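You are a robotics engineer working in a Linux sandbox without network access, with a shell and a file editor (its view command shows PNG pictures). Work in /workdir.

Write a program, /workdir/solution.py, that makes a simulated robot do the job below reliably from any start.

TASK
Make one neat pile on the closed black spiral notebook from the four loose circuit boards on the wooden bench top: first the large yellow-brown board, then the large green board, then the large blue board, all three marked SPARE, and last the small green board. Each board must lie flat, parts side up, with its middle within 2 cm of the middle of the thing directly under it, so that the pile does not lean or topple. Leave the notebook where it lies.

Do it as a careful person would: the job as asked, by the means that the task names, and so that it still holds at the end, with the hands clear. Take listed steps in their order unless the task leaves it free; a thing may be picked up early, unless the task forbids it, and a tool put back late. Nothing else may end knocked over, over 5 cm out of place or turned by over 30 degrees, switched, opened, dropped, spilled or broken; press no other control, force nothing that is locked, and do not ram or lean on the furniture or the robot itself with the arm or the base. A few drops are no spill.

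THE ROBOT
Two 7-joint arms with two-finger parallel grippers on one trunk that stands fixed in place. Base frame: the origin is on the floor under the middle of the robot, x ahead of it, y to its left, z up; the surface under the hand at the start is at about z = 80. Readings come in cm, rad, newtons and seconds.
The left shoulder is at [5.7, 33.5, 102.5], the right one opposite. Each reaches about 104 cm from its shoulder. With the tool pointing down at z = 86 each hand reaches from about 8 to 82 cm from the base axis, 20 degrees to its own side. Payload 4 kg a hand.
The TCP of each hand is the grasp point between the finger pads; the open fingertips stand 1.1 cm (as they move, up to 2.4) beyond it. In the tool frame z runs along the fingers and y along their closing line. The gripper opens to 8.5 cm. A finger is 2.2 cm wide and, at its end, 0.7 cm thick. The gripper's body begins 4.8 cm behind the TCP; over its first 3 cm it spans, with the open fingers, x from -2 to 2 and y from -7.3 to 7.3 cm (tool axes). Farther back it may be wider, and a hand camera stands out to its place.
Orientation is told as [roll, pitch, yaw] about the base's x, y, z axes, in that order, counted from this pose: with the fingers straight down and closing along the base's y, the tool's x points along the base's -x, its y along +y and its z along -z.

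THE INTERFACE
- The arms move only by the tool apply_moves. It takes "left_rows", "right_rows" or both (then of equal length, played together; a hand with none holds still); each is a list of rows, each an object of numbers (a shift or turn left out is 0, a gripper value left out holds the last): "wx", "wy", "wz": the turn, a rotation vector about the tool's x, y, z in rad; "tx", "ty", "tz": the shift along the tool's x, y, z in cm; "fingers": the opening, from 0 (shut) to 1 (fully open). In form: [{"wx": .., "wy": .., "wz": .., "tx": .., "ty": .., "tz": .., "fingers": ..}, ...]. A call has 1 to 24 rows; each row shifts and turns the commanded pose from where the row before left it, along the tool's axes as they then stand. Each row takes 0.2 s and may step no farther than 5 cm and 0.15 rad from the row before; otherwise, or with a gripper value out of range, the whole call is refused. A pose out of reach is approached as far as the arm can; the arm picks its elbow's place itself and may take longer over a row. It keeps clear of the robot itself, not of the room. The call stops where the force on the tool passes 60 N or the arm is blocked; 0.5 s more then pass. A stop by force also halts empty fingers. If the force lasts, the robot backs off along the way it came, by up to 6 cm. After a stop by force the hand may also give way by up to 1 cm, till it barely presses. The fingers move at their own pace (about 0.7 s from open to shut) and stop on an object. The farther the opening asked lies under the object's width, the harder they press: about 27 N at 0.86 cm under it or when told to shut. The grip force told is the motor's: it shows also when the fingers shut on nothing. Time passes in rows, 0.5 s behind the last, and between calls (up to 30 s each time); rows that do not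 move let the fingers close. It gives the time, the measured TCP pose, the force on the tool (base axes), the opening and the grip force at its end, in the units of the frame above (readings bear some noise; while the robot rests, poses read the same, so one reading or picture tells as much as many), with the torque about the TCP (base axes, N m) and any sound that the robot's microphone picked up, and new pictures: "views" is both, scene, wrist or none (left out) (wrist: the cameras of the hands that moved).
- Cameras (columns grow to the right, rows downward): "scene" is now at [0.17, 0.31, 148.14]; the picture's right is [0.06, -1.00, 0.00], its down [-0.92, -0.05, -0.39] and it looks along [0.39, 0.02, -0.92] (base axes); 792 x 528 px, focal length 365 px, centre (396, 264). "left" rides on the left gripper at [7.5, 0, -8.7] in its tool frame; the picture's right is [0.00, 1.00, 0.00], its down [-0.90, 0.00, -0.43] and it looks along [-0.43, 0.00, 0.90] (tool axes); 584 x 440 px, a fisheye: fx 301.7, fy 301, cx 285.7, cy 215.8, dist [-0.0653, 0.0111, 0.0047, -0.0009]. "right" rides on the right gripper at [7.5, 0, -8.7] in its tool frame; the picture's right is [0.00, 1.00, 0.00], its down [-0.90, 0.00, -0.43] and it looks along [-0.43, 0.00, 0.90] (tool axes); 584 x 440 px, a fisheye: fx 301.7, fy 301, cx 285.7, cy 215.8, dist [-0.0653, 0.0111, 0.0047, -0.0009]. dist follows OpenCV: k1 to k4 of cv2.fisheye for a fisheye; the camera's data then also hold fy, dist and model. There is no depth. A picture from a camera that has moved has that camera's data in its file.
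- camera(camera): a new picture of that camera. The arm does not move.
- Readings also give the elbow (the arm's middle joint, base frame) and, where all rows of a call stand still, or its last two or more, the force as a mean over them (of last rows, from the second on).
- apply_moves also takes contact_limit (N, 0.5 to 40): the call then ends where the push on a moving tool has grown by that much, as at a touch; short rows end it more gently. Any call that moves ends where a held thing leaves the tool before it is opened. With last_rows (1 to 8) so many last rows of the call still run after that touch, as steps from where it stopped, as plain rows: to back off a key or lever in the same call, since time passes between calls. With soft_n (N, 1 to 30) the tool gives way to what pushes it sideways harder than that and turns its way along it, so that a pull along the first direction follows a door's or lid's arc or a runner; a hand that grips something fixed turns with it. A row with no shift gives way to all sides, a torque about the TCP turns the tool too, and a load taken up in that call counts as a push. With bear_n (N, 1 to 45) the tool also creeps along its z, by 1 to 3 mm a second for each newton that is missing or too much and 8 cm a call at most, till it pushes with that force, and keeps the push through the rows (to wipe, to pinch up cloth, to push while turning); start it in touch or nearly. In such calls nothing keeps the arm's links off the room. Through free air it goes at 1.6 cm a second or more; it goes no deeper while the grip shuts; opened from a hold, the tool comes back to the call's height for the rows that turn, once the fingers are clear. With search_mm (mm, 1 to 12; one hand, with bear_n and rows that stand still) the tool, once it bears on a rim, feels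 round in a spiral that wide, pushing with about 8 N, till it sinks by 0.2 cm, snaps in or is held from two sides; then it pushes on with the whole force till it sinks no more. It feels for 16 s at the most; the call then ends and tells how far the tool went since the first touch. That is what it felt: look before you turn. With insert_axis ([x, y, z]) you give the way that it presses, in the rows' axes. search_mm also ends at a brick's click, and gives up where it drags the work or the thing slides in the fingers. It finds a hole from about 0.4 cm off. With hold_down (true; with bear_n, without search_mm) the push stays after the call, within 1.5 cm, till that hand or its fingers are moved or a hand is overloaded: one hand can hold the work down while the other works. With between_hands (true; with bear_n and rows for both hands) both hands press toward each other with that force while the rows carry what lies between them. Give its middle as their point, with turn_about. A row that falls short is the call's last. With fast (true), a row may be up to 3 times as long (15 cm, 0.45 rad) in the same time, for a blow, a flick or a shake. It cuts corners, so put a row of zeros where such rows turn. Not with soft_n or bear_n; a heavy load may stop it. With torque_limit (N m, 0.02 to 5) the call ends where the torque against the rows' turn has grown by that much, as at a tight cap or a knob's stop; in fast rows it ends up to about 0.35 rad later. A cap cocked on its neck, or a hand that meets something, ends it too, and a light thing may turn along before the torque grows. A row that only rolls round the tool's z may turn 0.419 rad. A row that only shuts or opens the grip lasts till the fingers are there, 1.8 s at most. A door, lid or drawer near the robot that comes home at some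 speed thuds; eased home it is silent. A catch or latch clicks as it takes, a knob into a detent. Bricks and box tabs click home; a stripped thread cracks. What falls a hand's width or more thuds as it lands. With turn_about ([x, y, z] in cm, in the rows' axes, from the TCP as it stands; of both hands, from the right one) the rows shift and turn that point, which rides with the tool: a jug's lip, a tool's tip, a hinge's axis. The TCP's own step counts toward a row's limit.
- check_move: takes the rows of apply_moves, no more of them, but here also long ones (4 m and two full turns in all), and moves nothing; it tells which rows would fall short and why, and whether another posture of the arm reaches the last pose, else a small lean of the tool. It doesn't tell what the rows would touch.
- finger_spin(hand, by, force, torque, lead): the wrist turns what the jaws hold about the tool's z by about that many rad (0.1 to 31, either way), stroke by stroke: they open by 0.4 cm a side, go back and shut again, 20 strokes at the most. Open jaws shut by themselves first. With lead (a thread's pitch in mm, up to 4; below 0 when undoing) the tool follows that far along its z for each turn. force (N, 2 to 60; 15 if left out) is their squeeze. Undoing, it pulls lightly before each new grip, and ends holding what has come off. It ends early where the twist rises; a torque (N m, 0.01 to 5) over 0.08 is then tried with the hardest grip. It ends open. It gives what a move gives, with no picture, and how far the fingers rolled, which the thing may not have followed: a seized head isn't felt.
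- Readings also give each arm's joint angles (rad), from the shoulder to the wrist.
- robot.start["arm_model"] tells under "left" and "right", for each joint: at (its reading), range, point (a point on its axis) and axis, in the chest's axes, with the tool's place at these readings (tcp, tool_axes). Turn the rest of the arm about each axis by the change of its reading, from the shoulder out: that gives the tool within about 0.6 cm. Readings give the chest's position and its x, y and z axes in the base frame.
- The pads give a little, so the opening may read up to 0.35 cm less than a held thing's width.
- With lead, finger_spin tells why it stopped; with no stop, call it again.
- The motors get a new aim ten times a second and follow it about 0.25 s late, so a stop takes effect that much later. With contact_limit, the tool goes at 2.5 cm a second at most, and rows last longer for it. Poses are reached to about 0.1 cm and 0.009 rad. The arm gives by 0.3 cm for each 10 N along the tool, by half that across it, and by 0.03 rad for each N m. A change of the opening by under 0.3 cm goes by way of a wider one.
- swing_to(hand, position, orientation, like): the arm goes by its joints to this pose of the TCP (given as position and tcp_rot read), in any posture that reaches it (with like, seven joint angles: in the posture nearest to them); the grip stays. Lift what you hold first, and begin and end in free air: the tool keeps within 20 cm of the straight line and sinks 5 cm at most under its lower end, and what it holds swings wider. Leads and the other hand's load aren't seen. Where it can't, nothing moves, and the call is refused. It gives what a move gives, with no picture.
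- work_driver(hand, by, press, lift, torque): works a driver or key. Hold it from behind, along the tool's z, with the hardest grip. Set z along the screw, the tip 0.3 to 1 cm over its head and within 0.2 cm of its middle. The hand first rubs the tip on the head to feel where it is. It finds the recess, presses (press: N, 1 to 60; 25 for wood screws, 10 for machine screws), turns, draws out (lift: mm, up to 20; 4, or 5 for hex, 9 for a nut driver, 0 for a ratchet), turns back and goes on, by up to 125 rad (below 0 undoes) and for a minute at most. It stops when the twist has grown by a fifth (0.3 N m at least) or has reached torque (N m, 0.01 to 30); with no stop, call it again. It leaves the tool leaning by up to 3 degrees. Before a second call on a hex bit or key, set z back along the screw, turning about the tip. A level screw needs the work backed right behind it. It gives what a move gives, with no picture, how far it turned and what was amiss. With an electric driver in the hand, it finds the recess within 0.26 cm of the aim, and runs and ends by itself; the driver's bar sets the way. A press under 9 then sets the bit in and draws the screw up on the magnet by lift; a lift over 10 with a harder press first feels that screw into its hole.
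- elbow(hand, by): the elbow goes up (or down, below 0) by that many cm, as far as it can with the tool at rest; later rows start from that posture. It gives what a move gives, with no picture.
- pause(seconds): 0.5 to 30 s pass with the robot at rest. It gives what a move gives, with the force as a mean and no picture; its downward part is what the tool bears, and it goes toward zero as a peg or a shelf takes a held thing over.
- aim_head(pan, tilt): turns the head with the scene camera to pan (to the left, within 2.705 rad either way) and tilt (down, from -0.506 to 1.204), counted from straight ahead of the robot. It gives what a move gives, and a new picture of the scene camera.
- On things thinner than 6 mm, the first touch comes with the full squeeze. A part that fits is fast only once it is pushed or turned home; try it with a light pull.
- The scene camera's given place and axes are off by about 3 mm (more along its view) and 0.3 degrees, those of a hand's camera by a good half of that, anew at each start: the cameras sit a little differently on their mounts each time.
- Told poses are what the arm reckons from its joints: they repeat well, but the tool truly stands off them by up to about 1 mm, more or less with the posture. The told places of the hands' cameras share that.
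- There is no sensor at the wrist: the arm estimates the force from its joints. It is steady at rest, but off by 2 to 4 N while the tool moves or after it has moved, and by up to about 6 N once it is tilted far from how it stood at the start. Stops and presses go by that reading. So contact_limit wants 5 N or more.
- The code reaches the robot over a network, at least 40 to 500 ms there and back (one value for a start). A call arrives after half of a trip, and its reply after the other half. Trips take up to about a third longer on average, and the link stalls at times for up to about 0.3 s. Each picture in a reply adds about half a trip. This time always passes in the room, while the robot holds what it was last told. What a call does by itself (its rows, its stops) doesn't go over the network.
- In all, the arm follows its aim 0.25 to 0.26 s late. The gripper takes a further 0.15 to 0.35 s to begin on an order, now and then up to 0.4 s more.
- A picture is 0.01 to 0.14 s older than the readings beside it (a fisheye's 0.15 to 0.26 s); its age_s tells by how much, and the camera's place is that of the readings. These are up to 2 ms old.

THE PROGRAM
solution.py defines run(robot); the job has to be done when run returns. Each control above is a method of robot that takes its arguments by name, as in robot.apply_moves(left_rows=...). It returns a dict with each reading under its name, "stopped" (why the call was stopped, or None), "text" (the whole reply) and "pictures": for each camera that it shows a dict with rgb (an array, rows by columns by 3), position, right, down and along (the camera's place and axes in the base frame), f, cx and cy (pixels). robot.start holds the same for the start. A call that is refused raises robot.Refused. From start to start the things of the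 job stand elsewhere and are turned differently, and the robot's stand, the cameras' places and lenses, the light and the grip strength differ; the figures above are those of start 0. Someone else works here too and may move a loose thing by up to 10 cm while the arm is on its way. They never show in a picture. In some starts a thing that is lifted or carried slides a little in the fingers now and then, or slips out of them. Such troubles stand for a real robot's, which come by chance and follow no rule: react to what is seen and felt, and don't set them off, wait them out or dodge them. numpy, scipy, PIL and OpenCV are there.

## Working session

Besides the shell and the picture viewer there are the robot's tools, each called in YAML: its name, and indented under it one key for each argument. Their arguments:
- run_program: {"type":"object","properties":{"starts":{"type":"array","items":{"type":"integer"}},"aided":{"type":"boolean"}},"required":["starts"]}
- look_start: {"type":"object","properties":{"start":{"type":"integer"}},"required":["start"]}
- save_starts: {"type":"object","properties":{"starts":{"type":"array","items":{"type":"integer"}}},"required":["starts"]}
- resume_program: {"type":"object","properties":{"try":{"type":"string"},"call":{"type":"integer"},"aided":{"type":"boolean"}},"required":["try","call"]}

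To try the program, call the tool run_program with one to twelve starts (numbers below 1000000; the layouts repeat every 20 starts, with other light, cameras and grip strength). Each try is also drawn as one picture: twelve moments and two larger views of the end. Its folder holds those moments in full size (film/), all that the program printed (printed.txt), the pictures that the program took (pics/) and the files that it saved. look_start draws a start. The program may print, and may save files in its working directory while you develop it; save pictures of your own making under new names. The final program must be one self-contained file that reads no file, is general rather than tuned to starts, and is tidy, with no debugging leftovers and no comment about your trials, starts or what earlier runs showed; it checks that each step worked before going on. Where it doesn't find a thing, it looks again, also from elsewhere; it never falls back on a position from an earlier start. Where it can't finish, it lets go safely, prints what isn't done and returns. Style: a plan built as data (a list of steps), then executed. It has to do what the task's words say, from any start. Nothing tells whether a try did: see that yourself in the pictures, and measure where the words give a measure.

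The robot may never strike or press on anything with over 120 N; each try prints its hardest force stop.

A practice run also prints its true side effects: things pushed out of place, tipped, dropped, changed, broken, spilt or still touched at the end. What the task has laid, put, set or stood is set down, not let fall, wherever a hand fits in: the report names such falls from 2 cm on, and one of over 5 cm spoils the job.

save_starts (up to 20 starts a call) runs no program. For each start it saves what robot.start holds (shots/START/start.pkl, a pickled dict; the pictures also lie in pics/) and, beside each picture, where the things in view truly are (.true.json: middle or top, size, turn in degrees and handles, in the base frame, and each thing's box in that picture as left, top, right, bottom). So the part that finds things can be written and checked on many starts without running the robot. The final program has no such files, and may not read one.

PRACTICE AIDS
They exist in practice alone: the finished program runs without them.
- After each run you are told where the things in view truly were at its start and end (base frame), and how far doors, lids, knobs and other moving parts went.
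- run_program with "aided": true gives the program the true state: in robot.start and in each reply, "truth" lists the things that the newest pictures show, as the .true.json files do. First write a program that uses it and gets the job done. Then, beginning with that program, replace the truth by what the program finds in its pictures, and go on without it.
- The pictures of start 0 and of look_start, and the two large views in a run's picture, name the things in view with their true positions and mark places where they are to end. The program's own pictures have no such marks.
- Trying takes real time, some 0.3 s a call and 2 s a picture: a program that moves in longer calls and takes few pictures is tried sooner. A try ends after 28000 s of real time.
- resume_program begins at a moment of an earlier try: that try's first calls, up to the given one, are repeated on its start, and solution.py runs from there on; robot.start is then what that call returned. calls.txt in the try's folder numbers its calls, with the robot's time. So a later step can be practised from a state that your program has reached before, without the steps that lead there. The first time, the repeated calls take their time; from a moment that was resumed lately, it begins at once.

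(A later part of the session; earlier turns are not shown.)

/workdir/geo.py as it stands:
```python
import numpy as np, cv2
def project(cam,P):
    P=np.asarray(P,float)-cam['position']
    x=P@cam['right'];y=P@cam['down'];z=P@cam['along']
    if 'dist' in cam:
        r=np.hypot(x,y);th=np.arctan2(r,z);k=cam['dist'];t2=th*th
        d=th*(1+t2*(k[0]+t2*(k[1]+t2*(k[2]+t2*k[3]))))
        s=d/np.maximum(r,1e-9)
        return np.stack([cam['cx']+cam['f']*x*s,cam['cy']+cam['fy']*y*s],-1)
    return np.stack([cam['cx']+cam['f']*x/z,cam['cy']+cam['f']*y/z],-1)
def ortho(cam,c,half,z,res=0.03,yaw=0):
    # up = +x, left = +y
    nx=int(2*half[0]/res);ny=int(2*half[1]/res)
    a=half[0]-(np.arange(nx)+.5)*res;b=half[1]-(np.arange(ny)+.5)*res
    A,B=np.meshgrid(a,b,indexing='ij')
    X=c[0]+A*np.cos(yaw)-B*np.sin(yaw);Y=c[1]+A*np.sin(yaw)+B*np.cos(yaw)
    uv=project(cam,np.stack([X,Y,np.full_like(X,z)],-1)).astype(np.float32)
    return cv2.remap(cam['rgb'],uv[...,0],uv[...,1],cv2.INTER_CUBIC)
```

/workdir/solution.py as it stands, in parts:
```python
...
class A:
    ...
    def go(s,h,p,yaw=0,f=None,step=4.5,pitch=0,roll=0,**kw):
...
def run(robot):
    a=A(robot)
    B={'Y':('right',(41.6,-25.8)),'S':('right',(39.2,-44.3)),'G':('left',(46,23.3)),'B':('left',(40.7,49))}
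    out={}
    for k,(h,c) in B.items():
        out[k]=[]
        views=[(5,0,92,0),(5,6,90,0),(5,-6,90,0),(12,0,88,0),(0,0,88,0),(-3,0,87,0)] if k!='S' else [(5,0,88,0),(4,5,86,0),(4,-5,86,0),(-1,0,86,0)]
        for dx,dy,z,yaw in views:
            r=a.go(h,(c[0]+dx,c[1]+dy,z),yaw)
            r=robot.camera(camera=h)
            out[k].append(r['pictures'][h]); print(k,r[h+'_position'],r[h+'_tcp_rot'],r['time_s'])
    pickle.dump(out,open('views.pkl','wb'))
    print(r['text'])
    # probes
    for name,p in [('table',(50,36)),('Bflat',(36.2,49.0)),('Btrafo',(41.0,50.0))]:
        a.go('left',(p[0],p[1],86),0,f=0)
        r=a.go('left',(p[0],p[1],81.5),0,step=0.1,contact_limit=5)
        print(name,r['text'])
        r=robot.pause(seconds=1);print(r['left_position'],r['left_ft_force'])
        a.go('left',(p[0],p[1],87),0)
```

View /workdir/pics/b.png

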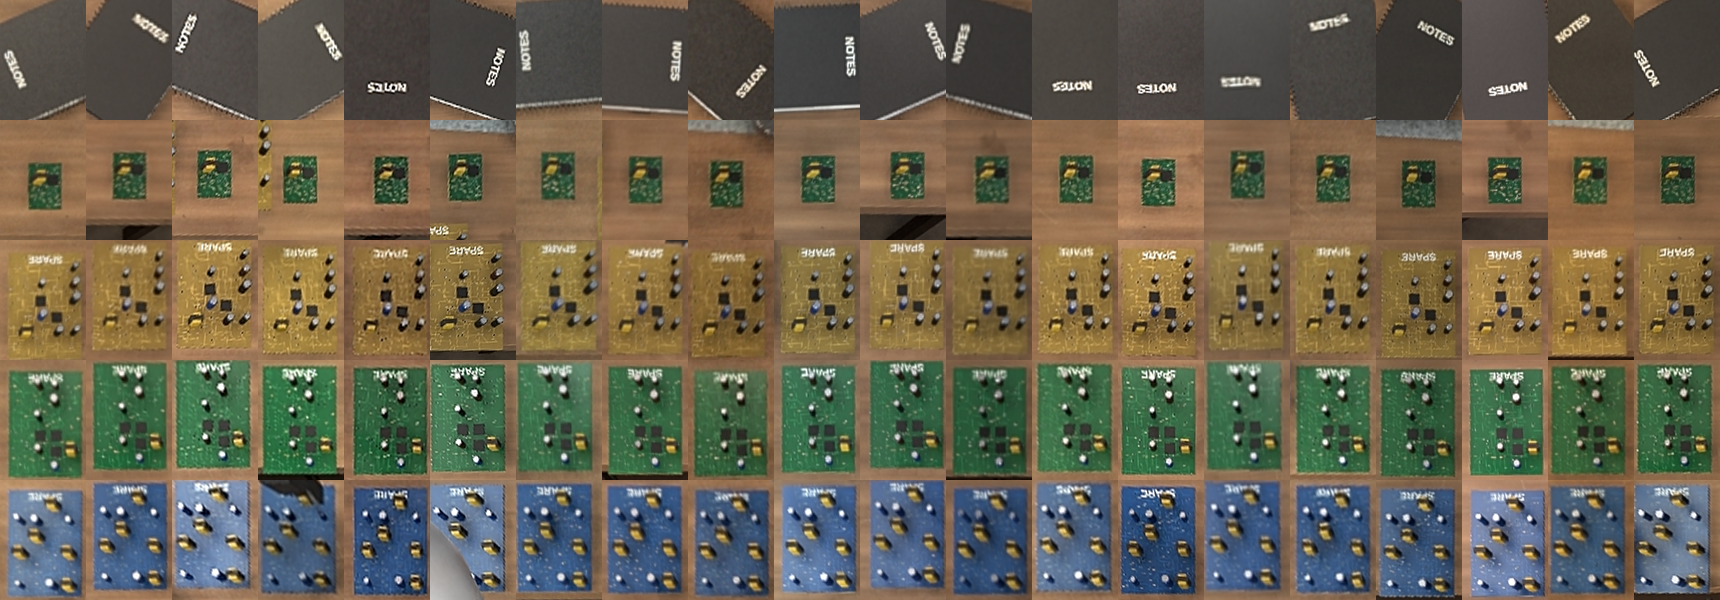

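run_program:
  starts: [0]
  aided: true

```text
start 0: the program crashed; ended at 2 s after 2 calls; force stops 0; side effects: none; picture: runs/002_start0/film.png
truly, at the start (base frame, cm): spare circuit board middle [41.6, -25.8, 80.9], turned 90.0 degrees; notebook middle [47.0, 1.3, 80.6], turned 24.0 degrees; spare circuit board middle [46.0, 23.3, 80.9], turned 90.0 degrees; spare circuit board middle [40.7, 49.0, 80.9], turned 90.0 degrees; scrap circuit board middle [39.2, -44.3, 80.8], turned 90.0 degrees; long screwdriver middle [67.8, -10.4, 83.2], turned 91.0 degrees; wall mount rail middle [66.8, 19.0, 82.8], turned 92.0 degrees; spares drawer middle [46.7, -12.7, 66.3], slid to 0.0 (shut 0.0, open 28.0); aa battery middle [48.5, 63.0, 80.7], turned 100.0 degrees; tool drawer middle [46.6, 49.7, 66.3], slid to -0.0 (shut 0.0, open 28.0)
truly, at the end (base frame, cm): spare circuit board middle [41.6, -25.8, 80.9], turned 90.0 degrees; notebook middle [47.0, 1.3, 80.6], turned 24.0 degrees; spare circuit board middle [46.0, 23.3, 80.9], turned 90.0 degrees; spare circuit board middle [40.7, 49.0, 80.9], turned 90.0 degrees; scrap circuit board middle [39.2, -44.3, 80.8], turned 90.0 degrees; long screwdriver middle [67.8, -10.4, 83.2], turned 91.0 degrees; wall mount rail middle [66.8, 19.0, 82.8], turned 92.0 degrees; spares drawer middle [46.7, -12.7, 66.3], slid to 0.0 (shut 0.0, open 28.0); screw dish middle [63.5, -59.6, 81.0], turned 90.0 degrees; mount bolt middle [84.5, -42.5, 82.4], turned 70.0 degrees; aa battery middle [48.5, 63.0, 80.7], turned 100.0 degrees; tool drawer middle [46.6, 49.7, 66.3], slid to -0.0 (shut 0.0, open 28.0)
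truly, parts that move: spares drawer slides from 0 (shut) to 280 (open) mm: 0 at the start, 0 to 0 on the way, 0 at the end; tool drawer slides from 0 (shut) to 280 (open) mm: -0 at the start, -0 to -0 on the way, -0 at the end
Traceback (most recent call last):
  File "solution.py", line 34, in run
    out[k].append(r['pictures'][h]); print(k,r[h+'_position'],r[h+'_tcp_rot'],r['time_s'])
                                             ~^^^^^^^^^^^^^^^
KeyError: 'right_position'
```

```bash
cd /workdir; python3 - <<'E'
s=open('solution.py').read()
s=s.replace("""            r=robot.camera(camera=h)
            out[k].append(r['pictures'][h]);""","""            q=robot.camera(camera=h)
            out[k].append(q['pictures'][h]);""").replace("    print(r['text'])\n    # probes","    print(r['text'],q['text'],q.keys(),r.keys())\n    # probes")
open('solution.py','w').write(s)
E
```

```text
(no output)
```

run_program:
  starts: [0]
  aided: true

```text
start 0: the program ran to its end; ended at 69 s after 58 calls; force stops 0; side effects: none; picture: runs/003_start0/film.png
truly, at the start (base frame, cm): spare circuit board middle [41.6, -25.8, 80.9], turned 90.0 degrees; notebook middle [47.0, 1.3, 80.6], turned 24.0 degrees; spare circuit board middle [46.0, 23.3, 80.9], turned 90.0 degrees; spare circuit board middle [40.7, 49.0, 80.9], turned 90.0 degrees; scrap circuit board middle [39.2, -44.3, 80.8], turned 90.0 degrees; long screwdriver middle [67.8, -10.4, 83.2], turned 91.0 degrees; wall mount rail middle [66.8, 19.0, 82.8], turned 92.0 degrees; spares drawer middle [46.7, -12.7, 66.3], slid to 0.0 (shut 0.0, open 28.0); aa battery middle [48.5, 63.0, 80.7], turned 100.0 degrees; tool drawer middle [46.6, 49.7, 66.3], slid to -0.0 (shut 0.0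, open 28.0)
truly, at the end (base frame, cm): spare circuit board middle [40.7, -35.1, 80.9], turned 95.0 degrees; notebook middle [47.0, 1.3, 80.6], turned 24.0 degrees; spare circuit board middle [46.0, 23.3, 80.9], turned 90.0 degrees; spare circuit board middle [40.7, 49.0, 80.9], turned 90.0 degrees; scrap circuit board middle [39.2, -44.3, 80.8], turned 90.0 degrees; mains lead plug middle [38.4, 65.1, 84.2], turned 90.0 degrees; aa battery middle [48.5, 63.0, 80.7], turned 100.0 degrees; tool drawer middle [46.6, 49.7, 66.3], slid to -0.0 (shut 0.0, open 28.0); test socket switch middle [37.9, 73.1, 83.7], turned to -12.0 degrees (shut -12.0, open 12.0); mains lead connector middle [60.5, 72.0, 80.7], turned -110.0 degrees; screw dish middle [63.5, -59.6, 81.0], turned 90.0 degrees; aa battery middle [66.0, 66.5, 80.7], turned 165.0 degrees; spares drawer middle [46.7, -12.7, 66.3], slid to 0.0 (shut 0.0, open 28.0); long screwdriver middle [67.8, -10.4, 83.2], turned 91.0 degrees; mains lead middle [52.8, 87.3, 80.5]; wall mount rail middle [66.8, 19.0, 82.8], turned 92.0 degrees
truly, parts that move: spares drawer slides from 0 (shut) to 280 (open) mm: 0 at the start, 0 to 0 on the way, 0 at the end; tool drawer slides from 0 (shut) to 280 (open) mm: -0 at the start, -0 to -0 on the way, -0 at the end; test socket switch turns from -12 (shut) to 12 (open) degrees: -12 at the start, -12 to -12 on the way, -12 at the end
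105, 0.681, 0.817, 2.775]
right_elbow: [16.39, -53.01, 138.11]
left joints allow a turn about the tool's z of: [0.873, -6.283]
chest position: [0.0, 0.0, 102.49]
chest axes: [[1.0, 0.0, 0.0], [0.0, 1.0, 0.0], [0.0, 0.0, 1.0]]
head pan, tilt: [0.054, 1.175]
stopped in row 14 (left hand): the force on the tool changed by as much as was asked; the commanded pose now lies on the row's line, as far along as the tool got
[50.06, 36.02, 82.41] [-0.2, -0.7, 3.0]
Bflat time_s: 57.3
left_position: [36.28, 49.02, 82.61]
left_tcp_rot: [0.002, 0.005, 0.004]
left_ft_force: [-1.8, 0.5, 2.0]
left_wrist_torque: [-0.05, -0.22, -0.02]
left_grip_width: 0.0
left_finger_force: 16.7
left_joint angles: [-1.204, 0.724, -1.054, 2.128, 0.892, 0.836, 2.723]
left_elbow: [15.01, 58.89, 134.4]
right_position: [38.15, -44.29, 85.99]
right_tcp_rot: [-0.002, -0.005, -0.004]
right_ft_force: [-2.7, -0.3, -2.4]
right_wrist_torque: [0.01, -0.26, -0.05]
right_grip_width: 8.53
right_finger_force: 0.1
right_joint angles: [-1.056, 0.576, -0.998, 2.105, 0.681, 0.817, 2.775]
right_elbow: [16.42, -53.0, 138.09]
left joints allow a turn about the tool's z of: [0.698, -6.283]
chest position: [0.0, 0.0, 102.49]
chest axes: [[1.0, 0.0, 0.0], [0.0, 1.0, 0.0], [0.0, 0.0, 1.0]]
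head pan, tilt: [0.054, 1.175]
stopped in row 13 (left hand): the force on the tool changed by as much as was asked; the commanded pose now lies on the row's line, as far along as the tool got
[36.3, 49.02, 82.62] [-2.0, 0.4, 1.9]
Btrafo time_s: 66.0
left_position: [41.02, 49.99, 84.01]
left_tcp_rot: [-0.002, 0.001, 0.002]
left_ft_force: [-0.8, -0.4, 2.4]
left_wrist_torque: [-0.14, -0.14, 0.01]
left_grip_width: 0.0
left_finger_force: 21.6
left_joint angles: [-1.14, 0.766, -1.059, 1.967, 0.845, 0.939, 2.782]
left_elbow: [17.19, 59.48, 133.2]
right_position: [38.15, -44.29, 85.99]
right_tcp_rot: [-0.002, -0.005, -0.004]
right_ft_force: [-1.9, -0.7, -1.6]
right_wrist_torque: [-0.05, -0.22, 0.08]
right_grip_width: 8.53
right_finger_force: 0.2
right_joint angles: [-1.054, 0.576, -0.998, 2.105, 0.681, 0.817, 2.775]
right_elbow: [16.41, -53.01, 138.11]
left joints allow a turn about the tool's z of: [0.524, -6.283]
chest position: [0.0, 0.0, 102.49]
chest axes: [[1.0, 0.0, 0.0], [0.0, 1.0, 0.0], [0.0, 0.0, 1.0]]
head pan, tilt: [0.054, 1.175]
stopped in row 22 (left hand): the force on the tool changed by as much as was asked; the commanded pose now lies on the row's line, as far along as the tool got
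[41.02, 50.0, 84.01] [-0.7, -0.4, 1.8]
```

```bash
cd /workdir; ls runs/003_start0 runs/003_start0/pics | head -30; head -30 runs/003_start0/printed.txt | cut -c1-400; grep -a dict_keys runs/003_start0/printed.txt; head -12 runs/003_start0/calls.txt | cut -c1-200; python3 -c "
import pickle,numpy as np,glob
from PIL import Image
f=glob.glob('**/views.pkl',recursive=True);print(f)
v=pickle.load(open(f[0],'rb'))
rows=[np.hstack([v[k][i]['rgb'] for i in ((0,1,4) if k!='S' else (0,1,3))]) for k in 'YGBS']
Image.fromarray(np.vstack(rows)).resize((1314,1320)).save('pics/b.png')
"
```

```text
runs/003_start0:
calls.txt
film
film.png
pics
printed.txt
solution.py
views.pkl

runs/003_start0/pics:
000_left.json
000_left.png
000_right.json
000_right.png
000_scene.json
000_scene.png
002_right.json
002_right.png
004_right.json
004_right.png
006_right.json
006_right.png
009_right.json
009_right.png
011_right.json
011_right.png
013_right.json
013_right.png
016_right.json
016_right.png
Y [46.52, -25.84, 92.0] [0.001, 0.0, 0.002] 1.4
Y [46.66, -19.82, 89.94] [-0.004, 0.001, 0.0] 2.6
Y [46.62, -31.78, 90.03] [0.004, -0.002, 0.002] 4.0
Y [53.67, -25.76, 87.9] [-0.002, 0.004, 0.0] 5.5
Y [41.5, -25.8, 88.07] [-0.002, -0.005, 0.0] 6.9
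Y [38.61, -25.78, 87.0] [-0.002, -0.002, 0.0] 7.9
S [44.23, -44.18, 87.82] [0.005, 0.002, -0.004] 10.5
S [43.11, -39.45, 86.0] [0.0, 0.003, -0.004] 12.4
S [43.31, -49.21, 86.03] [-0.002, 0.003, 0.005] 14.6
S [38.15, -44.33, 85.98] [-0.003, -0.007, 0.005] 15.8
G [50.98, 23.22, 91.99] [-0.002, 0.0, 0.0] 17.1
G [51.03, 29.35, 90.04] [-0.002, -0.002, 0.0] 18.4
G [50.97, 17.33, 89.92] [0.007, 0.0, 0.002] 19.8
G [58.08, 23.31, 87.97] [-0.003, 0.0, 0.0] 21.3
G [45.92, 23.4, 88.02] [0.0, -0.003, 0.0] 22.8
G [43.06, 23.23, 87.06] [0.0, 0.0, 0.0] 23.8
B [45.74, 49.05, 91.96] [-0.007, 0.002, 0.0] 25.8
B [45.72, 54.96, 90.0] [0.005, 0.005, 0.0] 27.0
B [45.62, 42.95, 90.02] [0.004, -0.003, 0.002] 28.6
B [52.79, 49.0, 87.99] [-0.007, 0.002, -0.002] 30.1
B [40.66, 49.01, 88.02] [0.003, -0.007, -0.002] 31.5
B [37.67, 49.06, 87.02] [0.002, 0.007, -0.002] 32.5
time_s: 32.5
left_position: [37.67, 49.06, 87.02]
left_tcp_rot: [0.002, 0.007, -0.002]
left_ft_force: [-0.4, 0.1, 1.5]
left_wrist_torque: [-0.02, -0.02, 0.12]
left_grip_width: 8.53
left_finger_force: 0.2
left_joint angles: [-1.241, 0.674, -1.152, 2.035, 0.77, 0.963, 2.82]
head pan, tilt: [0.054, 1.175] taken dict_keys(['stopped', 'text', 'taken', 'truth', 'pictures']) dict_keys(['stopped', 'text', 'time_s', 'left_position', 'left_tcp_rot', 'left_ft_force', 'left_wrist_torque', 'left_grip_width', 'left_finger_force', 'left_joint angles', 'left_elbow', 'right_position', 'right_tcp_rot', 'right_ft_force', 'right_wrist_torque', 'right_grip_width', 'right_finger_force', 'right_joint angles', 'right_elbow', "left joints allow a turn about the tool's z of", 'chest position', 'chest axes', 'head pan, tilt', 'truth', 'pictures'])
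1 1.4 s apply_moves
2 1.5 s camera
3 2.6 s apply_moves
4 2.8 s camera
5 4.0 s apply_moves
6 4.2 s camera
7 5.5 s apply_moves
8 5.6 s camera
9 6.9 s apply_moves
10 7.0 s camera
11 7.9 s apply_moves
12 8.0 s camera
['runs/003_start0/views.pkl']
```

View /workdir/pics/b.png

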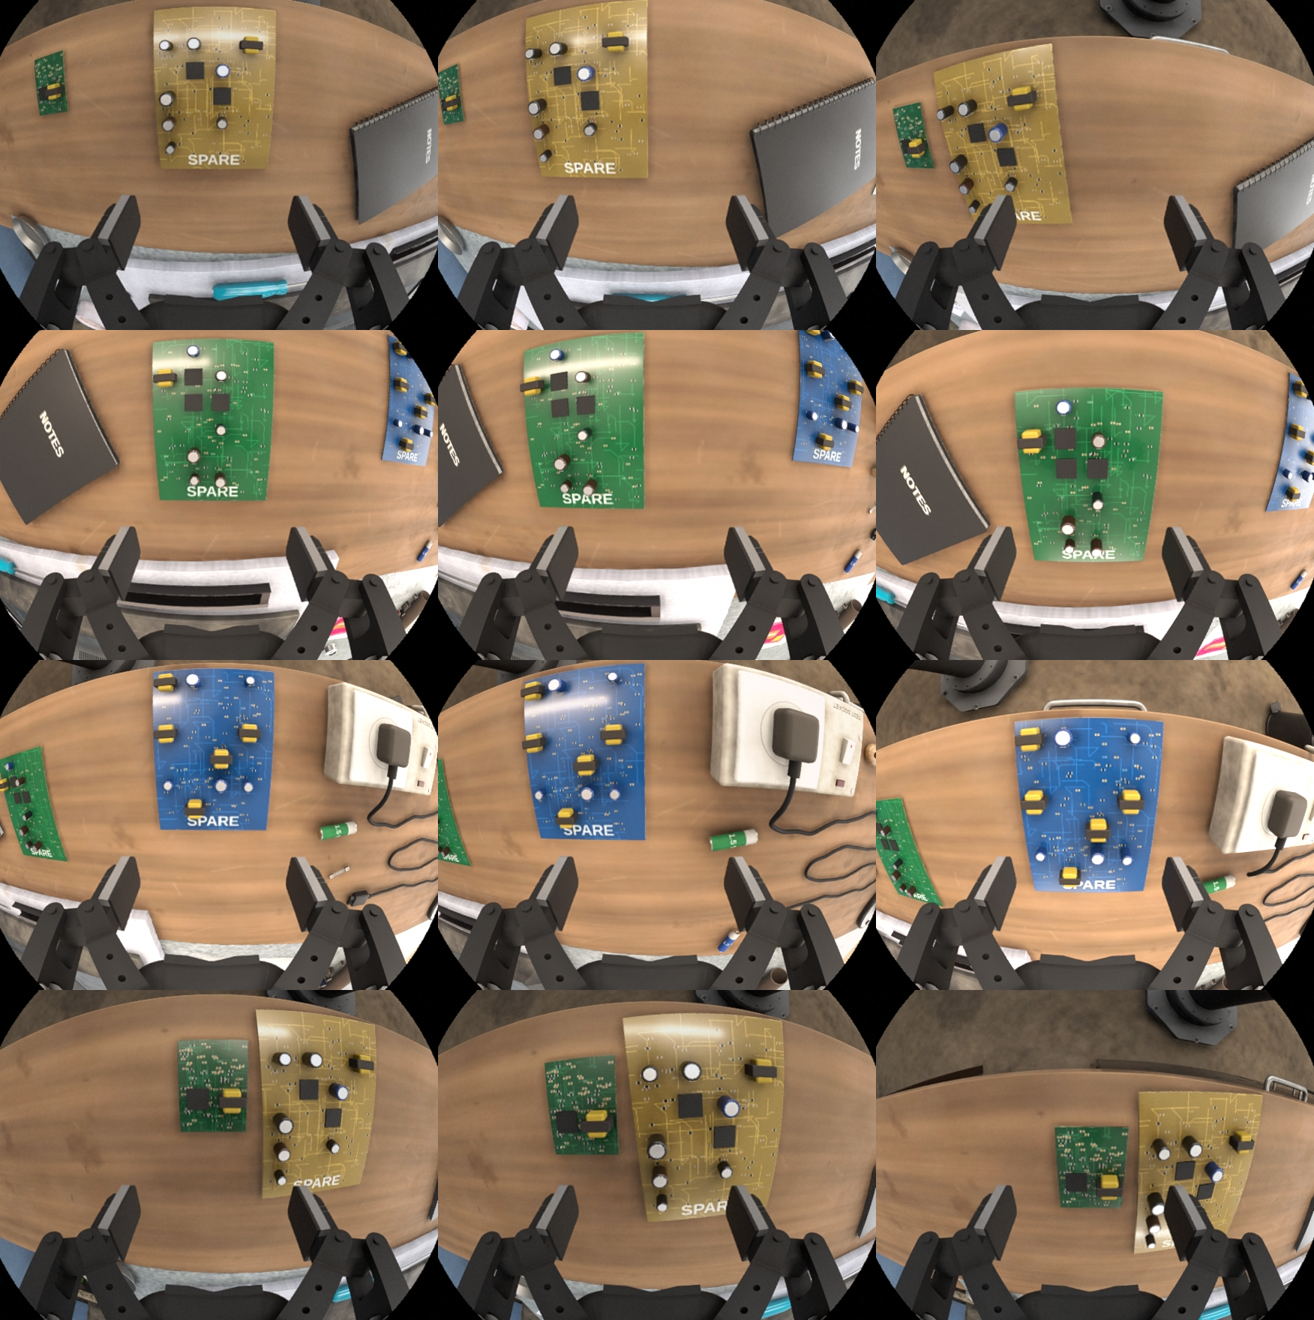

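```bash
cd /workdir; cat > tri.py <<'E'
import pickle,numpy as np,cv2
from geo import *
from PIL import Image
v=pickle.load(open('runs/003_start0/views.pkl','rb'))
B={'Y':(41.6,-25.8),'G':(46,23.3),'B':(40.7,49),'S':(39.2,-44.3)}
rows=[]
for k in 'YGBS':
    r=[]
    for i in range(len(v[k])):
        im=ortho(v[k][i],B[k],(9,6.5),81.55,res=0.05)
        r.append(im)
    while len(r)<6: r.append(r[0]*0)
    rows.append(np.hstack(r))
Image.fromarray(np.vstack(rows)).save('pics/b.png')
E
python3 tri.py
```

```text
(no output)
```

View /workdir/pics/b.png

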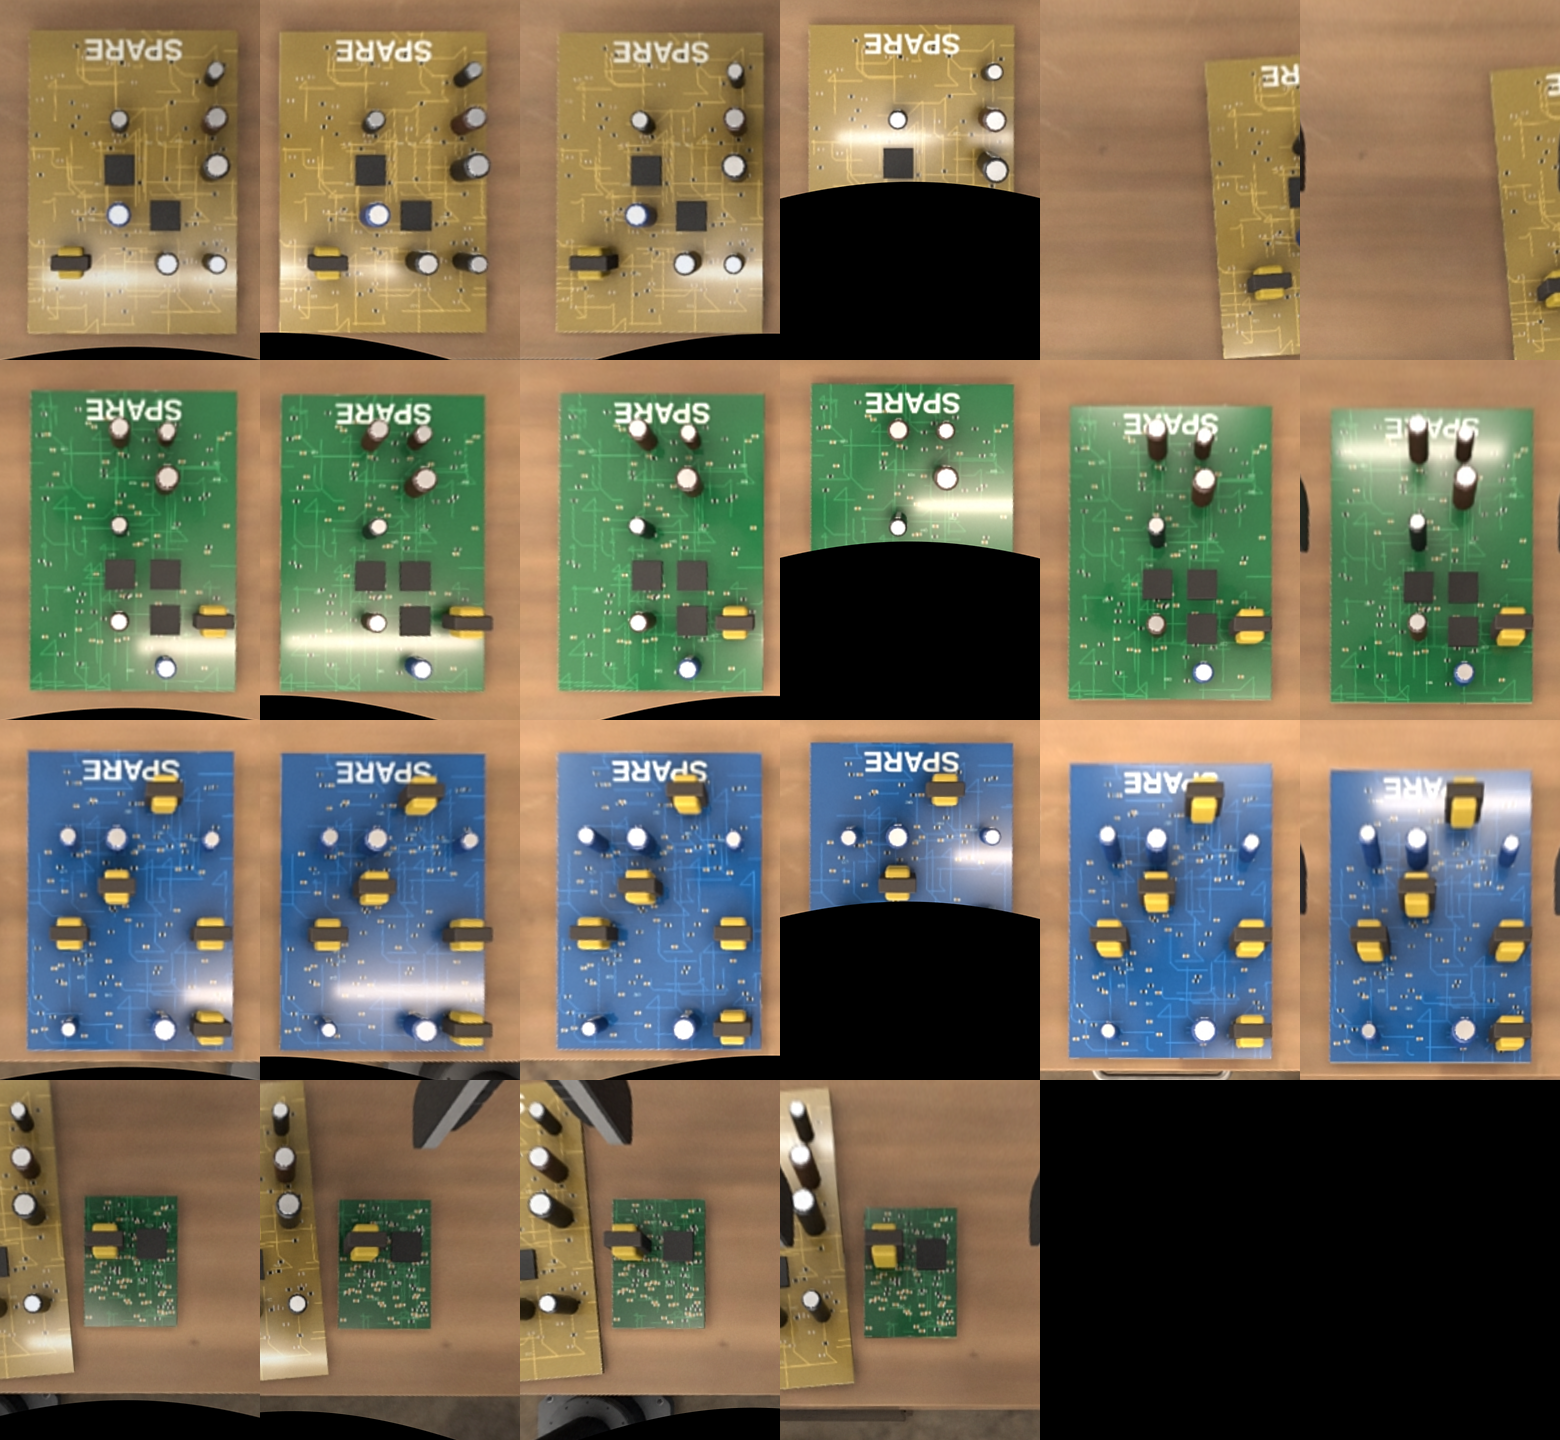

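```bash
cd /workdir; python3 - <<'E'
s=open('solution.py').read()
head=s[:s.index('def run')]
open('explib.py','w').write(head)
open('solution.py','w').write(head+'''
P={'Y':[(5.4,-4.1),(3,-4.1),(.6,-4.1),(3,.7),(-1.8,.7),(-4.2,-1.7),(-4.2,-4.1),(-4.2,3.1),(.6,.7),(3,3.5)],
'G':[(5.4,.7),(5.4,-1.7),(3,-1.7),(.6,.7),(-4.2,.7),(-6.6,-1.7),(-4.2,-4.1),(-1.8,-1.7),(0,3.5)],
'B':[(5.4,-1.7),(.6,.7),(-1.8,3.1),(-1.8,-4.1),(-6.6,-4.1),(3,3.1),(3,.7),(3,-4.1),(-6.6,3.1),(-6.6,-1.7),(-3.5,0),(.6-1.7,.7)],
'S':[(.3,1.3),(.3,-1.1),(-2.3,0),(-8,0)]}
def run(robot):
    a=A(robot)
    B={'Y':('right',(41.6,-25.8)),'S':('right',(39.2,-44.3)),'G':('left',(46,23.3)),'B':('left',(40.7,49))}
    for k,(h,c) in B.items():
        a.go(h,(c[0],c[1],87),0,f=0)
        q=robot.camera(camera=h)
        T=q['truth']; T=T['things'] if isinstance(T,dict) else T
        t=min([t for t in T if ('scrap' if k=='S' else 'spare c') in t['name']],key=lambda t:np.hypot(t['centre'][0]-c[0],t['centre'][1]-c[1]))
        c=t['centre']; y=np.radians(t['yaw']-90); print(k,t)
        for u,v in P[k]:
            p=(c[0]+u*np.cos(y)-v*np.sin(y),c[1]+u*np.sin(y)+v*np.cos(y))
            if u==-8: p=(c[0]+8,c[1])
            a.go(h,(p[0],p[1],85),y,f=0)
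            a.go(h,(p[0],p[1],84.5),y,f=0)
            r=a.go(h,(p[0],p[1],82.2),y,step=0.1,contact_limit=5)
            r=robot.pause(seconds=.5);print(k,(u,v),'h=%.2f'%(r[h+'_position'][2]-82.42),r[h+'_ft_force'])
            a.go(h,(p[0],p[1],85),y)
        a.go(h,(p[0],p[1],88),0)
''')
E
```

```text
(no output)
```

run_program:
  starts: [0]
  aided: true

```text
start 0: the program ran to its end; ended at 245 s after 187 calls; force stops 0; side effects: none; picture: runs/004_start0/film.png
truly, at the start (base frame, cm): spare circuit board middle [41.6, -25.8, 80.9], turned 90.0 degrees; notebook middle [47.0, 1.3, 80.6], turned 24.0 degrees; spare circuit board middle [46.0, 23.3, 80.9], turned 90.0 degrees; spare circuit board middle [40.7, 49.0, 80.9], turned 90.0 degrees; scrap circuit board middle [39.2, -44.3, 80.8], turned 90.0 degrees; long screwdriver middle [67.8, -10.4, 83.2], turned 91.0 degrees; wall mount rail middle [66.8, 19.0, 82.8], turned 92.0 degrees; spares drawer middle [46.7, -12.7, 66.3], slid to 0.0 (shut 0.0, open 28.0); aa battery middle [48.5, 63.0, 80.7], turned 100.0 degrees; tool drawer middle [46.6, 49.7, 66.3], slid to -0.0 (shut 0.0, open 28.0)
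truly, at the end (base frame, cm): spare circuit board middle [41.6, -25.8, 80.9], turned 90.0 degrees; notebook middle [47.0, 1.3, 80.6], turned 24.0 degrees; spare circuit board middle [46.0, 23.3, 80.9], turned 90.0 degrees; spare circuit board middle [40.7, 48.9, 80.9], turned 90.0 degrees; scrap circuit board middle [39.2, -44.2, 80.8], turned 90.0 degrees; mains lead plug middle [38.4, 65.1, 84.2], turned 90.0 degrees; aa battery middle [48.5, 63.0, 80.7], turned 100.0 degrees; tool drawer middle [46.6, 49.7, 66.3], slid to -0.0 (shut 0.0, open 28.0); clear fuse middle [55.0, 65.5, 80.3], turned 115.0 degrees; screw dish middle [63.5, -59.6, 81.0], turned 90.0 degrees; test socket switch middle [37.9, 73.1, 83.7], turned to -12.0 degrees (shut -12.0, open 12.0); mains lead connector middle [60.5, 72.0, 80.7], turned -110.0 degrees; aa battery middle [66.0, 66.5, 80.7], turned 165.0 degrees; long screwdriver middle [67.8, -10.4, 83.2], turned 91.0 degrees; repair slip middle [79.0, -58.5, 80.1], its own corners [[81.2, -64.6, 80.0], [85.5, -58.4, 80.0], [76.9, -52.4, 80.0], [72.6, -58.5, 80.0]], 100% lying open; spares drawer middle [46.7, -12.7, 66.3], slid to 0.0 (shut 0.0, open 28.0)
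truly, parts that move: spares drawer slides from 0 (shut) to 280 (open) mm: 0 at the start, 0 to 0 on the way, 0 at the end; tool drawer slides from 0 (shut) to 280 (open) mm: -0 at the start, -0 to -0 on the way, -0 at the end; test socket switch turns from -12 (shut) to 12 (open) degrees: -12 at the start, -12 to -12 on the way, -12 at the end
Y {'name': 'spare circuit board', 'centre': [41.6, -25.8, 80.9], 'size': [11.0, 16.0, 1.8], 'yaw': 90.0, 'tilt': 0, 'foot_top_z': [80.0, 81.8]}
Y (5.4, -4.1) h=1.40 [-2.0, -0.6, -1.9]
Y (3, -4.1) h=1.54 [-0.7, 1.0, -0.3]
Y (0.6, -4.1) h=1.70 [-1.8, 0.6, -0.2]
Y (3, 0.7) h=1.22 [-1.8, 1.3, -2.4]
Y (-1.8, 0.7) h=1.57 [-2.2, 0.7, 1.3]
Y (-4.2, -1.7) h=1.63 [-1.8, -1.9, -1.2]
Y (-4.2, -4.1) h=1.81 [-2.6, 0.3, -0.3]
Y (-4.2, 3.1) h=1.55 [-3.1, 0.2, -1.0]
Y (0.6, 0.7) h=0.34 [-2.3, 0.1, -2.0]
Y (3, 3.5) h=0.15 [-2.5, -1.5, 0.0]
S {'name': 'scrap circuit board', 'centre': [39.2, -44.3, 80.8], 'size': [5.0, 7.0, 1.6], 'yaw': 90.0, 'tilt': 0, 'foot_top_z': [80.0, 81.6]}
S (0.3, 1.3) h=1.55 [-2.1, 0.4, -2.3]
S (0.3, -1.1) h=0.35 [1.4, -0.4, 0.0]
S (-2.3, 0) h=0.16 [-1.6, -0.2, -0.7]
S (-8, 0) h=-0.03 [-2.1, -1.2, 0.1]
G {'name': 'spare circuit board', 'centre': [46.0, 23.3, 80.9], 'size': [11.0, 16.0, 1.7], 'yaw': 90.0, 'tilt': 0, 'foot_top_z': [80.0, 81.7]}
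G (5.4, 0.7) h=1.72 [0.5, -0.7, 1.7]
G (5.4, -1.7) h=1.33 [-1.8, -0.9, 2.2]
G (3, -1.7) h=1.53 [-1.3, 0.7, 0.0]
G (0.6, 0.7) h=1.75 [-1.2, 0.1, 1.6]
G (-4.2, 0.7) h=1.51 [-1.1, -0.2, 1.9]
G (-6.6, -1.7) h=1.16 [-1.1, -0.6, 2.6]
G (-4.2, -4.1) h=1.59 [-0.3, 0.2, 1.1]
G (-1.8, -1.7) h=0.39 [-1.7, 1.2, -0.1]
G (0, 3.5) h=0.21 [-2.3, -0.5, 2.3]
B {'name': 'spare circuit board', 'centre': [40.7, 49.0, 80.9], 'size': [11.0, 16.0, 1.8], 'yaw': 90.0, 'tilt': 0, 'foot_top_z': [80.0, 81.8]}
B (5.4, -1.7) h=1.57 [-1.8, -0.6, 2.4]
B (0.6, 0.7) h=1.58 [-1.3, 2.2, 0.7]
B (-1.8, 3.1) h=1.60 [-2.1, 0.6, 2.4]
B (-1.8, -4.1) h=1.58 [-1.0, -0.6, 3.1]
B (-6.6, -4.1) h=1.59 [-1.5, 0.1, 2.8]
B (3, 3.1) h=1.75 [-0.4, -0.2, 1.7]
B (3, 0.7) h=1.49 [-1.3, -0.4, 1.2]
B (3, -4.1) h=1.20 [-0.2, 0.7, 0.9]
B (-6.6, 3.1) h=1.44 [0.6, -0.1, 0.5]
B (-6.6, -1.7) h=1.56 [-2.0, -1.0, 2.3]
B (-3.5, 0) h=0.19 [-0.7, -0.1, 0.8]
B (-1.1, 0.7) h=1.49 [-0.7, -0.6, 2.2]
```

```bash
cd /workdir; cat > hull.py <<'E'
import numpy as np
from scipy.optimize import linprog
CAP={'Y':[(5.4,-4.1,.45,1.41),(3,-4.1,.55,1.55),(.6,-4.1,.6,1.71),(3,.7,.45,1.23),(-1.8,.7,.58,1.58),(-4.2,-1.7,.55,1.64),(-4.2,-4.1,.48,1.8)],
'G':[(5.4,.7,.47,1.69),(5.4,-1.7,.42,1.3),(3,-1.7,.58,1.5),(.6,.7,.42,1.72),(-4.2,.7,.45,1.48),(-6.6,-1.7,.52,1.13)]}
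TR={'Y':[(-4.2,3.1)],'G':[(-4.2,-4.1)]}
def pts(k):
    P=[(u+r*np.cos(a),v+r*np.sin(a),h) for u,v,r,h in CAP[k] for a in np.arange(0,6.28,.3)]
    for u,v in TR[k]: P+=[(u+a*.4,v+b,1.56) for a in(-1,1) for b in(-1,1)]+[(u+a*.8,v+b*.65,1.46) for a in(-1,1) for b in(-1,1)]
    return np.array(P)
for k in 'YG':
    P=pts(k);print(k,'rows u, cols v',np.arange(1.5,-2.6,-.5))
    for u in np.arange(1.5,-2.6,-.5):
        s='%5.1f '%u
        for v in np.arange(1.5,-2.6,-.5):
            r=linprog([u,v,1],A_ub=-np.c_[P[:,:2],np.ones(len(P))],b_ub=-P[:,2],bounds=[(-.5,.5)]*2+[(None,None)])
            s+=' (%4.1f,%4.1f)'%tuple(np.degrees(np.arctan(r.x[:2])))
        print(s)
E
python3 hull.py
cat explib.py > solution.py; cat >> solution.py <<'E'
def truth(robot,name,c,cam='scene'):
    T=robot.camera(camera=cam)['truth']; T=T['things'] if isinstance(T,dict) else T
    return min([t for t in T if name in t['name']],key=lambda t:np.linalg.norm(np.array(t['centre'][:len(c)])-c)),[ (t['centre'],t['yaw'],t['tilt'],t['foot_top_z']) for t in T if 'circuit' in t['name']]
def rot(y,p): return np.array([p[0]*np.cos(y)-p[1]*np.sin(y),p[0]*np.sin(y)+p[1]*np.cos(y)])
def run(robot):
    a=A(robot)
    B=[('Y','right',(41.6,-25.8),(-1.8,.7),(0,0),0,81.3),('G','left',(46,23.3),(.6,.7),(-.9,-.6),0,83.1),('B','left',(40.7,49),(.6,.7),(-.2,-.8),0,84.7),('S','right',(39.2,-44.3),(.3,1.3),(-.7,-.5),-np.pi/2,86.3)]
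    nb,_=truth(robot,'notebook',(47,0)); base=np.array(nb['centre'][:2]); Y=np.radians(nb['yaw']+90)
    for k,h,c,g,off,dy,zt in B:
        nm='scrap' if k=='S' else 'spare c'
        a.go(h,(c[0],c[1],88),0,f=.43)
        t,_=truth(robot,nm,c,h); y=np.radians(t['yaw']-90); p=t['centre'][:2]+rot(y,g)
        a.go(h,(*p,85),y)
        t,_=truth(robot,nm,c,h); y=np.radians(t['yaw']-90); p=t['centre'][:2]+rot(y,g)
        a.go(h,(*p,85),y)
        r=a.go(h,(*p,82.9),y,step=.5,contact_limit=8); print(k,'down',r[h+'_position'],r['stopped'],r[h+'_ft_force'])
        r=a.last=robot.apply_moves(**{h+'_rows':[{'fingers':0}]},views='wrist'); print('grip',r[h+'_grip_width'],r[h+'_finger_force'],truth(robot,nm,c,h)[0])
        z=zt+1+2.9
        r=a.go(h,(*p,z),y,step=1);print('lift',r[h+'_grip_width'],r[h+'_ft_force'],r['stopped'],truth(robot,nm,(*c,z-2),h)[0])
        base=base+rot(Y,off); q=base+rot(Y+dy,g)
        r=a.go(h,(*q,z),Y+dy,step=2.5);print('over',r[h+'_position'],r[h+'_grip_width'],r['stopped'],base,truth(robot,nm,(*base,z-2),h)[0])
        r=a.go(h,(*q,z-2),Y+dy,step=.1,contact_limit=5);print('set',r[h+'_position'],r[h+'_ft_force'],r['stopped'],truth(robot,nm,(*base,z-3),h)[0])
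        r=a.last=robot.apply_moves(**{h+'_rows':[{'fingers':.43}]})
        a.go(h,(*q,z+2),Y+dy,step=1)
        a.go(h,(*(base+rot(Y+dy,(3,0))),z+6),Y+dy)
        print('after',truth(robot,nm,base,h)[1])
        a.go(h,(45,30 if h=='left' else -30,z+6),0)
E
```

```text
Y rows u, cols v [ 1.5  1.   0.5  0.  -0.5 -1.  -1.5 -2.  -2.5]
  1.5  (-4.6,-4.4) (-4.6,-4.4) (-4.6,-4.4) (-4.6,-4.4) (-3.7,-3.4) (-3.7,-3.4) (-3.7,-3.4) (-3.7,-3.4) (-3.7,-3.4)
  1.0  (-4.6,-4.4) (-4.6,-4.4) (-4.6,-4.4) (-3.7,-3.4) (-3.7,-3.4) (-3.7,-3.4) (-3.7,-3.4) (-3.7,-3.4) (-3.7,-3.4)
  0.5  (-4.6,-4.4) (-4.6,-4.4) (-3.7,-3.4) (-3.7,-3.4) (-3.7,-3.4) (-3.7,-3.4) (-3.7,-3.4) (-3.7,-3.4) (-3.7,-3.4)
  0.0  (-4.6,-4.4) (-4.6,-4.4) (-3.7,-3.4) (-3.7,-3.4) (-3.7,-3.4) (-3.7,-3.4) (-3.7,-3.4) (-3.7,-3.4) (-1.0,-1.7)
 -0.5  (-4.6,-4.4) (-3.7,-3.4) (-3.7,-3.4) (-3.7,-3.4) (-3.7,-3.4) (-3.7,-3.4) (-1.0,-1.7) (-1.0,-1.7) (-1.0,-1.7)
 -1.0  (-3.7,-3.4) (-3.7,-3.4) (-3.7,-3.4) (-3.7,-3.4) (-1.0,-1.7) (-1.0,-1.7) (-1.0,-1.7) (-1.0,-1.7) (-1.0,-1.7)
 -1.5  (-3.7,-3.4) (-3.7,-3.4) (-3.7,-3.4) (-1.0,-1.7) (-1.0,-1.7) (-1.0,-1.7) (-1.0,-1.7) (-1.0,-1.7) (-1.0,-1.7)
 -2.0  (-3.7,-3.4) (-1.0,-1.7) (-1.0,-1.7) (-1.0,-1.7) (-1.0,-1.7) (-1.0,-1.7) (-1.0,-1.7) (-1.0,-1.7) (-1.0,-1.7)
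 -2.5  (-1.0,-1.7) (-1.0,-1.7) (-1.0,-1.7) (-1.0,-1.7) (-1.0,-1.7) (-1.0,-1.7) (-1.0,-1.7) (-1.0,-1.7) (-1.0,-1.7)
G rows u, cols v [ 1.5  1.   0.5  0.  -0.5 -1.  -1.5 -2.  -2.5]
  1.5  (-0.1,-26.6) (-0.4,-0.3) (-0.4, 0.2) (-0.3, 2.0) (-0.3, 2.0) (-0.3, 2.0) (-0.3, 2.0) (-0.3, 2.0) (-3.7, 7.8)
  1.0  (-0.1,-26.6) (-0.4,-0.3) (-0.4, 0.2) (-0.3, 2.0) (-0.3, 2.0) (-0.3, 2.0) (-0.3, 2.0) (-0.3, 2.0) (-3.7, 7.8)
  0.5  ( 2.7,-26.6) (-0.0,-0.0) (-0.0,-0.0) (-0.3, 2.0) (-0.3, 2.0) (-0.3, 2.0) (-0.3, 2.0) (-0.3, 2.0) (-0.3, 2.0)
  0.0  ( 2.7,-26.6) ( 2.8,-3.5) ( 1.9, 0.0) ( 0.8, 1.0) (-0.3, 2.0) (-0.3, 2.0) (-0.3, 2.0) (-0.3, 2.0) (-0.3, 2.0)
 -0.5  ( 2.7,-26.6) ( 2.8,-3.5) ( 2.8,-1.1) ( 1.9,-0.0) ( 0.8, 1.0) (-0.0, 1.7) (-0.3, 2.0) (-0.3, 2.0) (-0.3, 2.0)
 -1.0  ( 2.7,-26.6) ( 2.8,-3.5) ( 2.8,-1.1) ( 2.8,-1.1) ( 1.9,-0.0) ( 1.0, 0.7) (-0.0, 1.7) (-0.3, 2.0) (-0.3, 2.0)
 -1.5  ( 2.7,-26.6) ( 2.8,-3.5) ( 2.8,-1.1) ( 2.8,-1.1) ( 2.8,-1.1) ( 1.9,-0.0) ( 1.0, 0.7) (-0.0, 1.7) (-0.3, 2.0)
 -2.0  ( 2.7,-26.6) ( 2.8,-3.5) ( 2.8,-1.1) ( 2.8,-1.1) ( 2.8,-1.1) ( 2.5,-0.8) ( 1.9,-0.0) ( 1.4, 0.4) (-0.0, 1.7)
 -2.5  ( 2.7,-26.6) ( 2.8,-3.5) ( 2.8,-1.1) ( 2.8,-1.1) ( 2.8,-1.1) ( 2.8,-1.1) ( 1.9,-0.0) ( 1.9,-0.0) ( 1.9,-0.0)
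```

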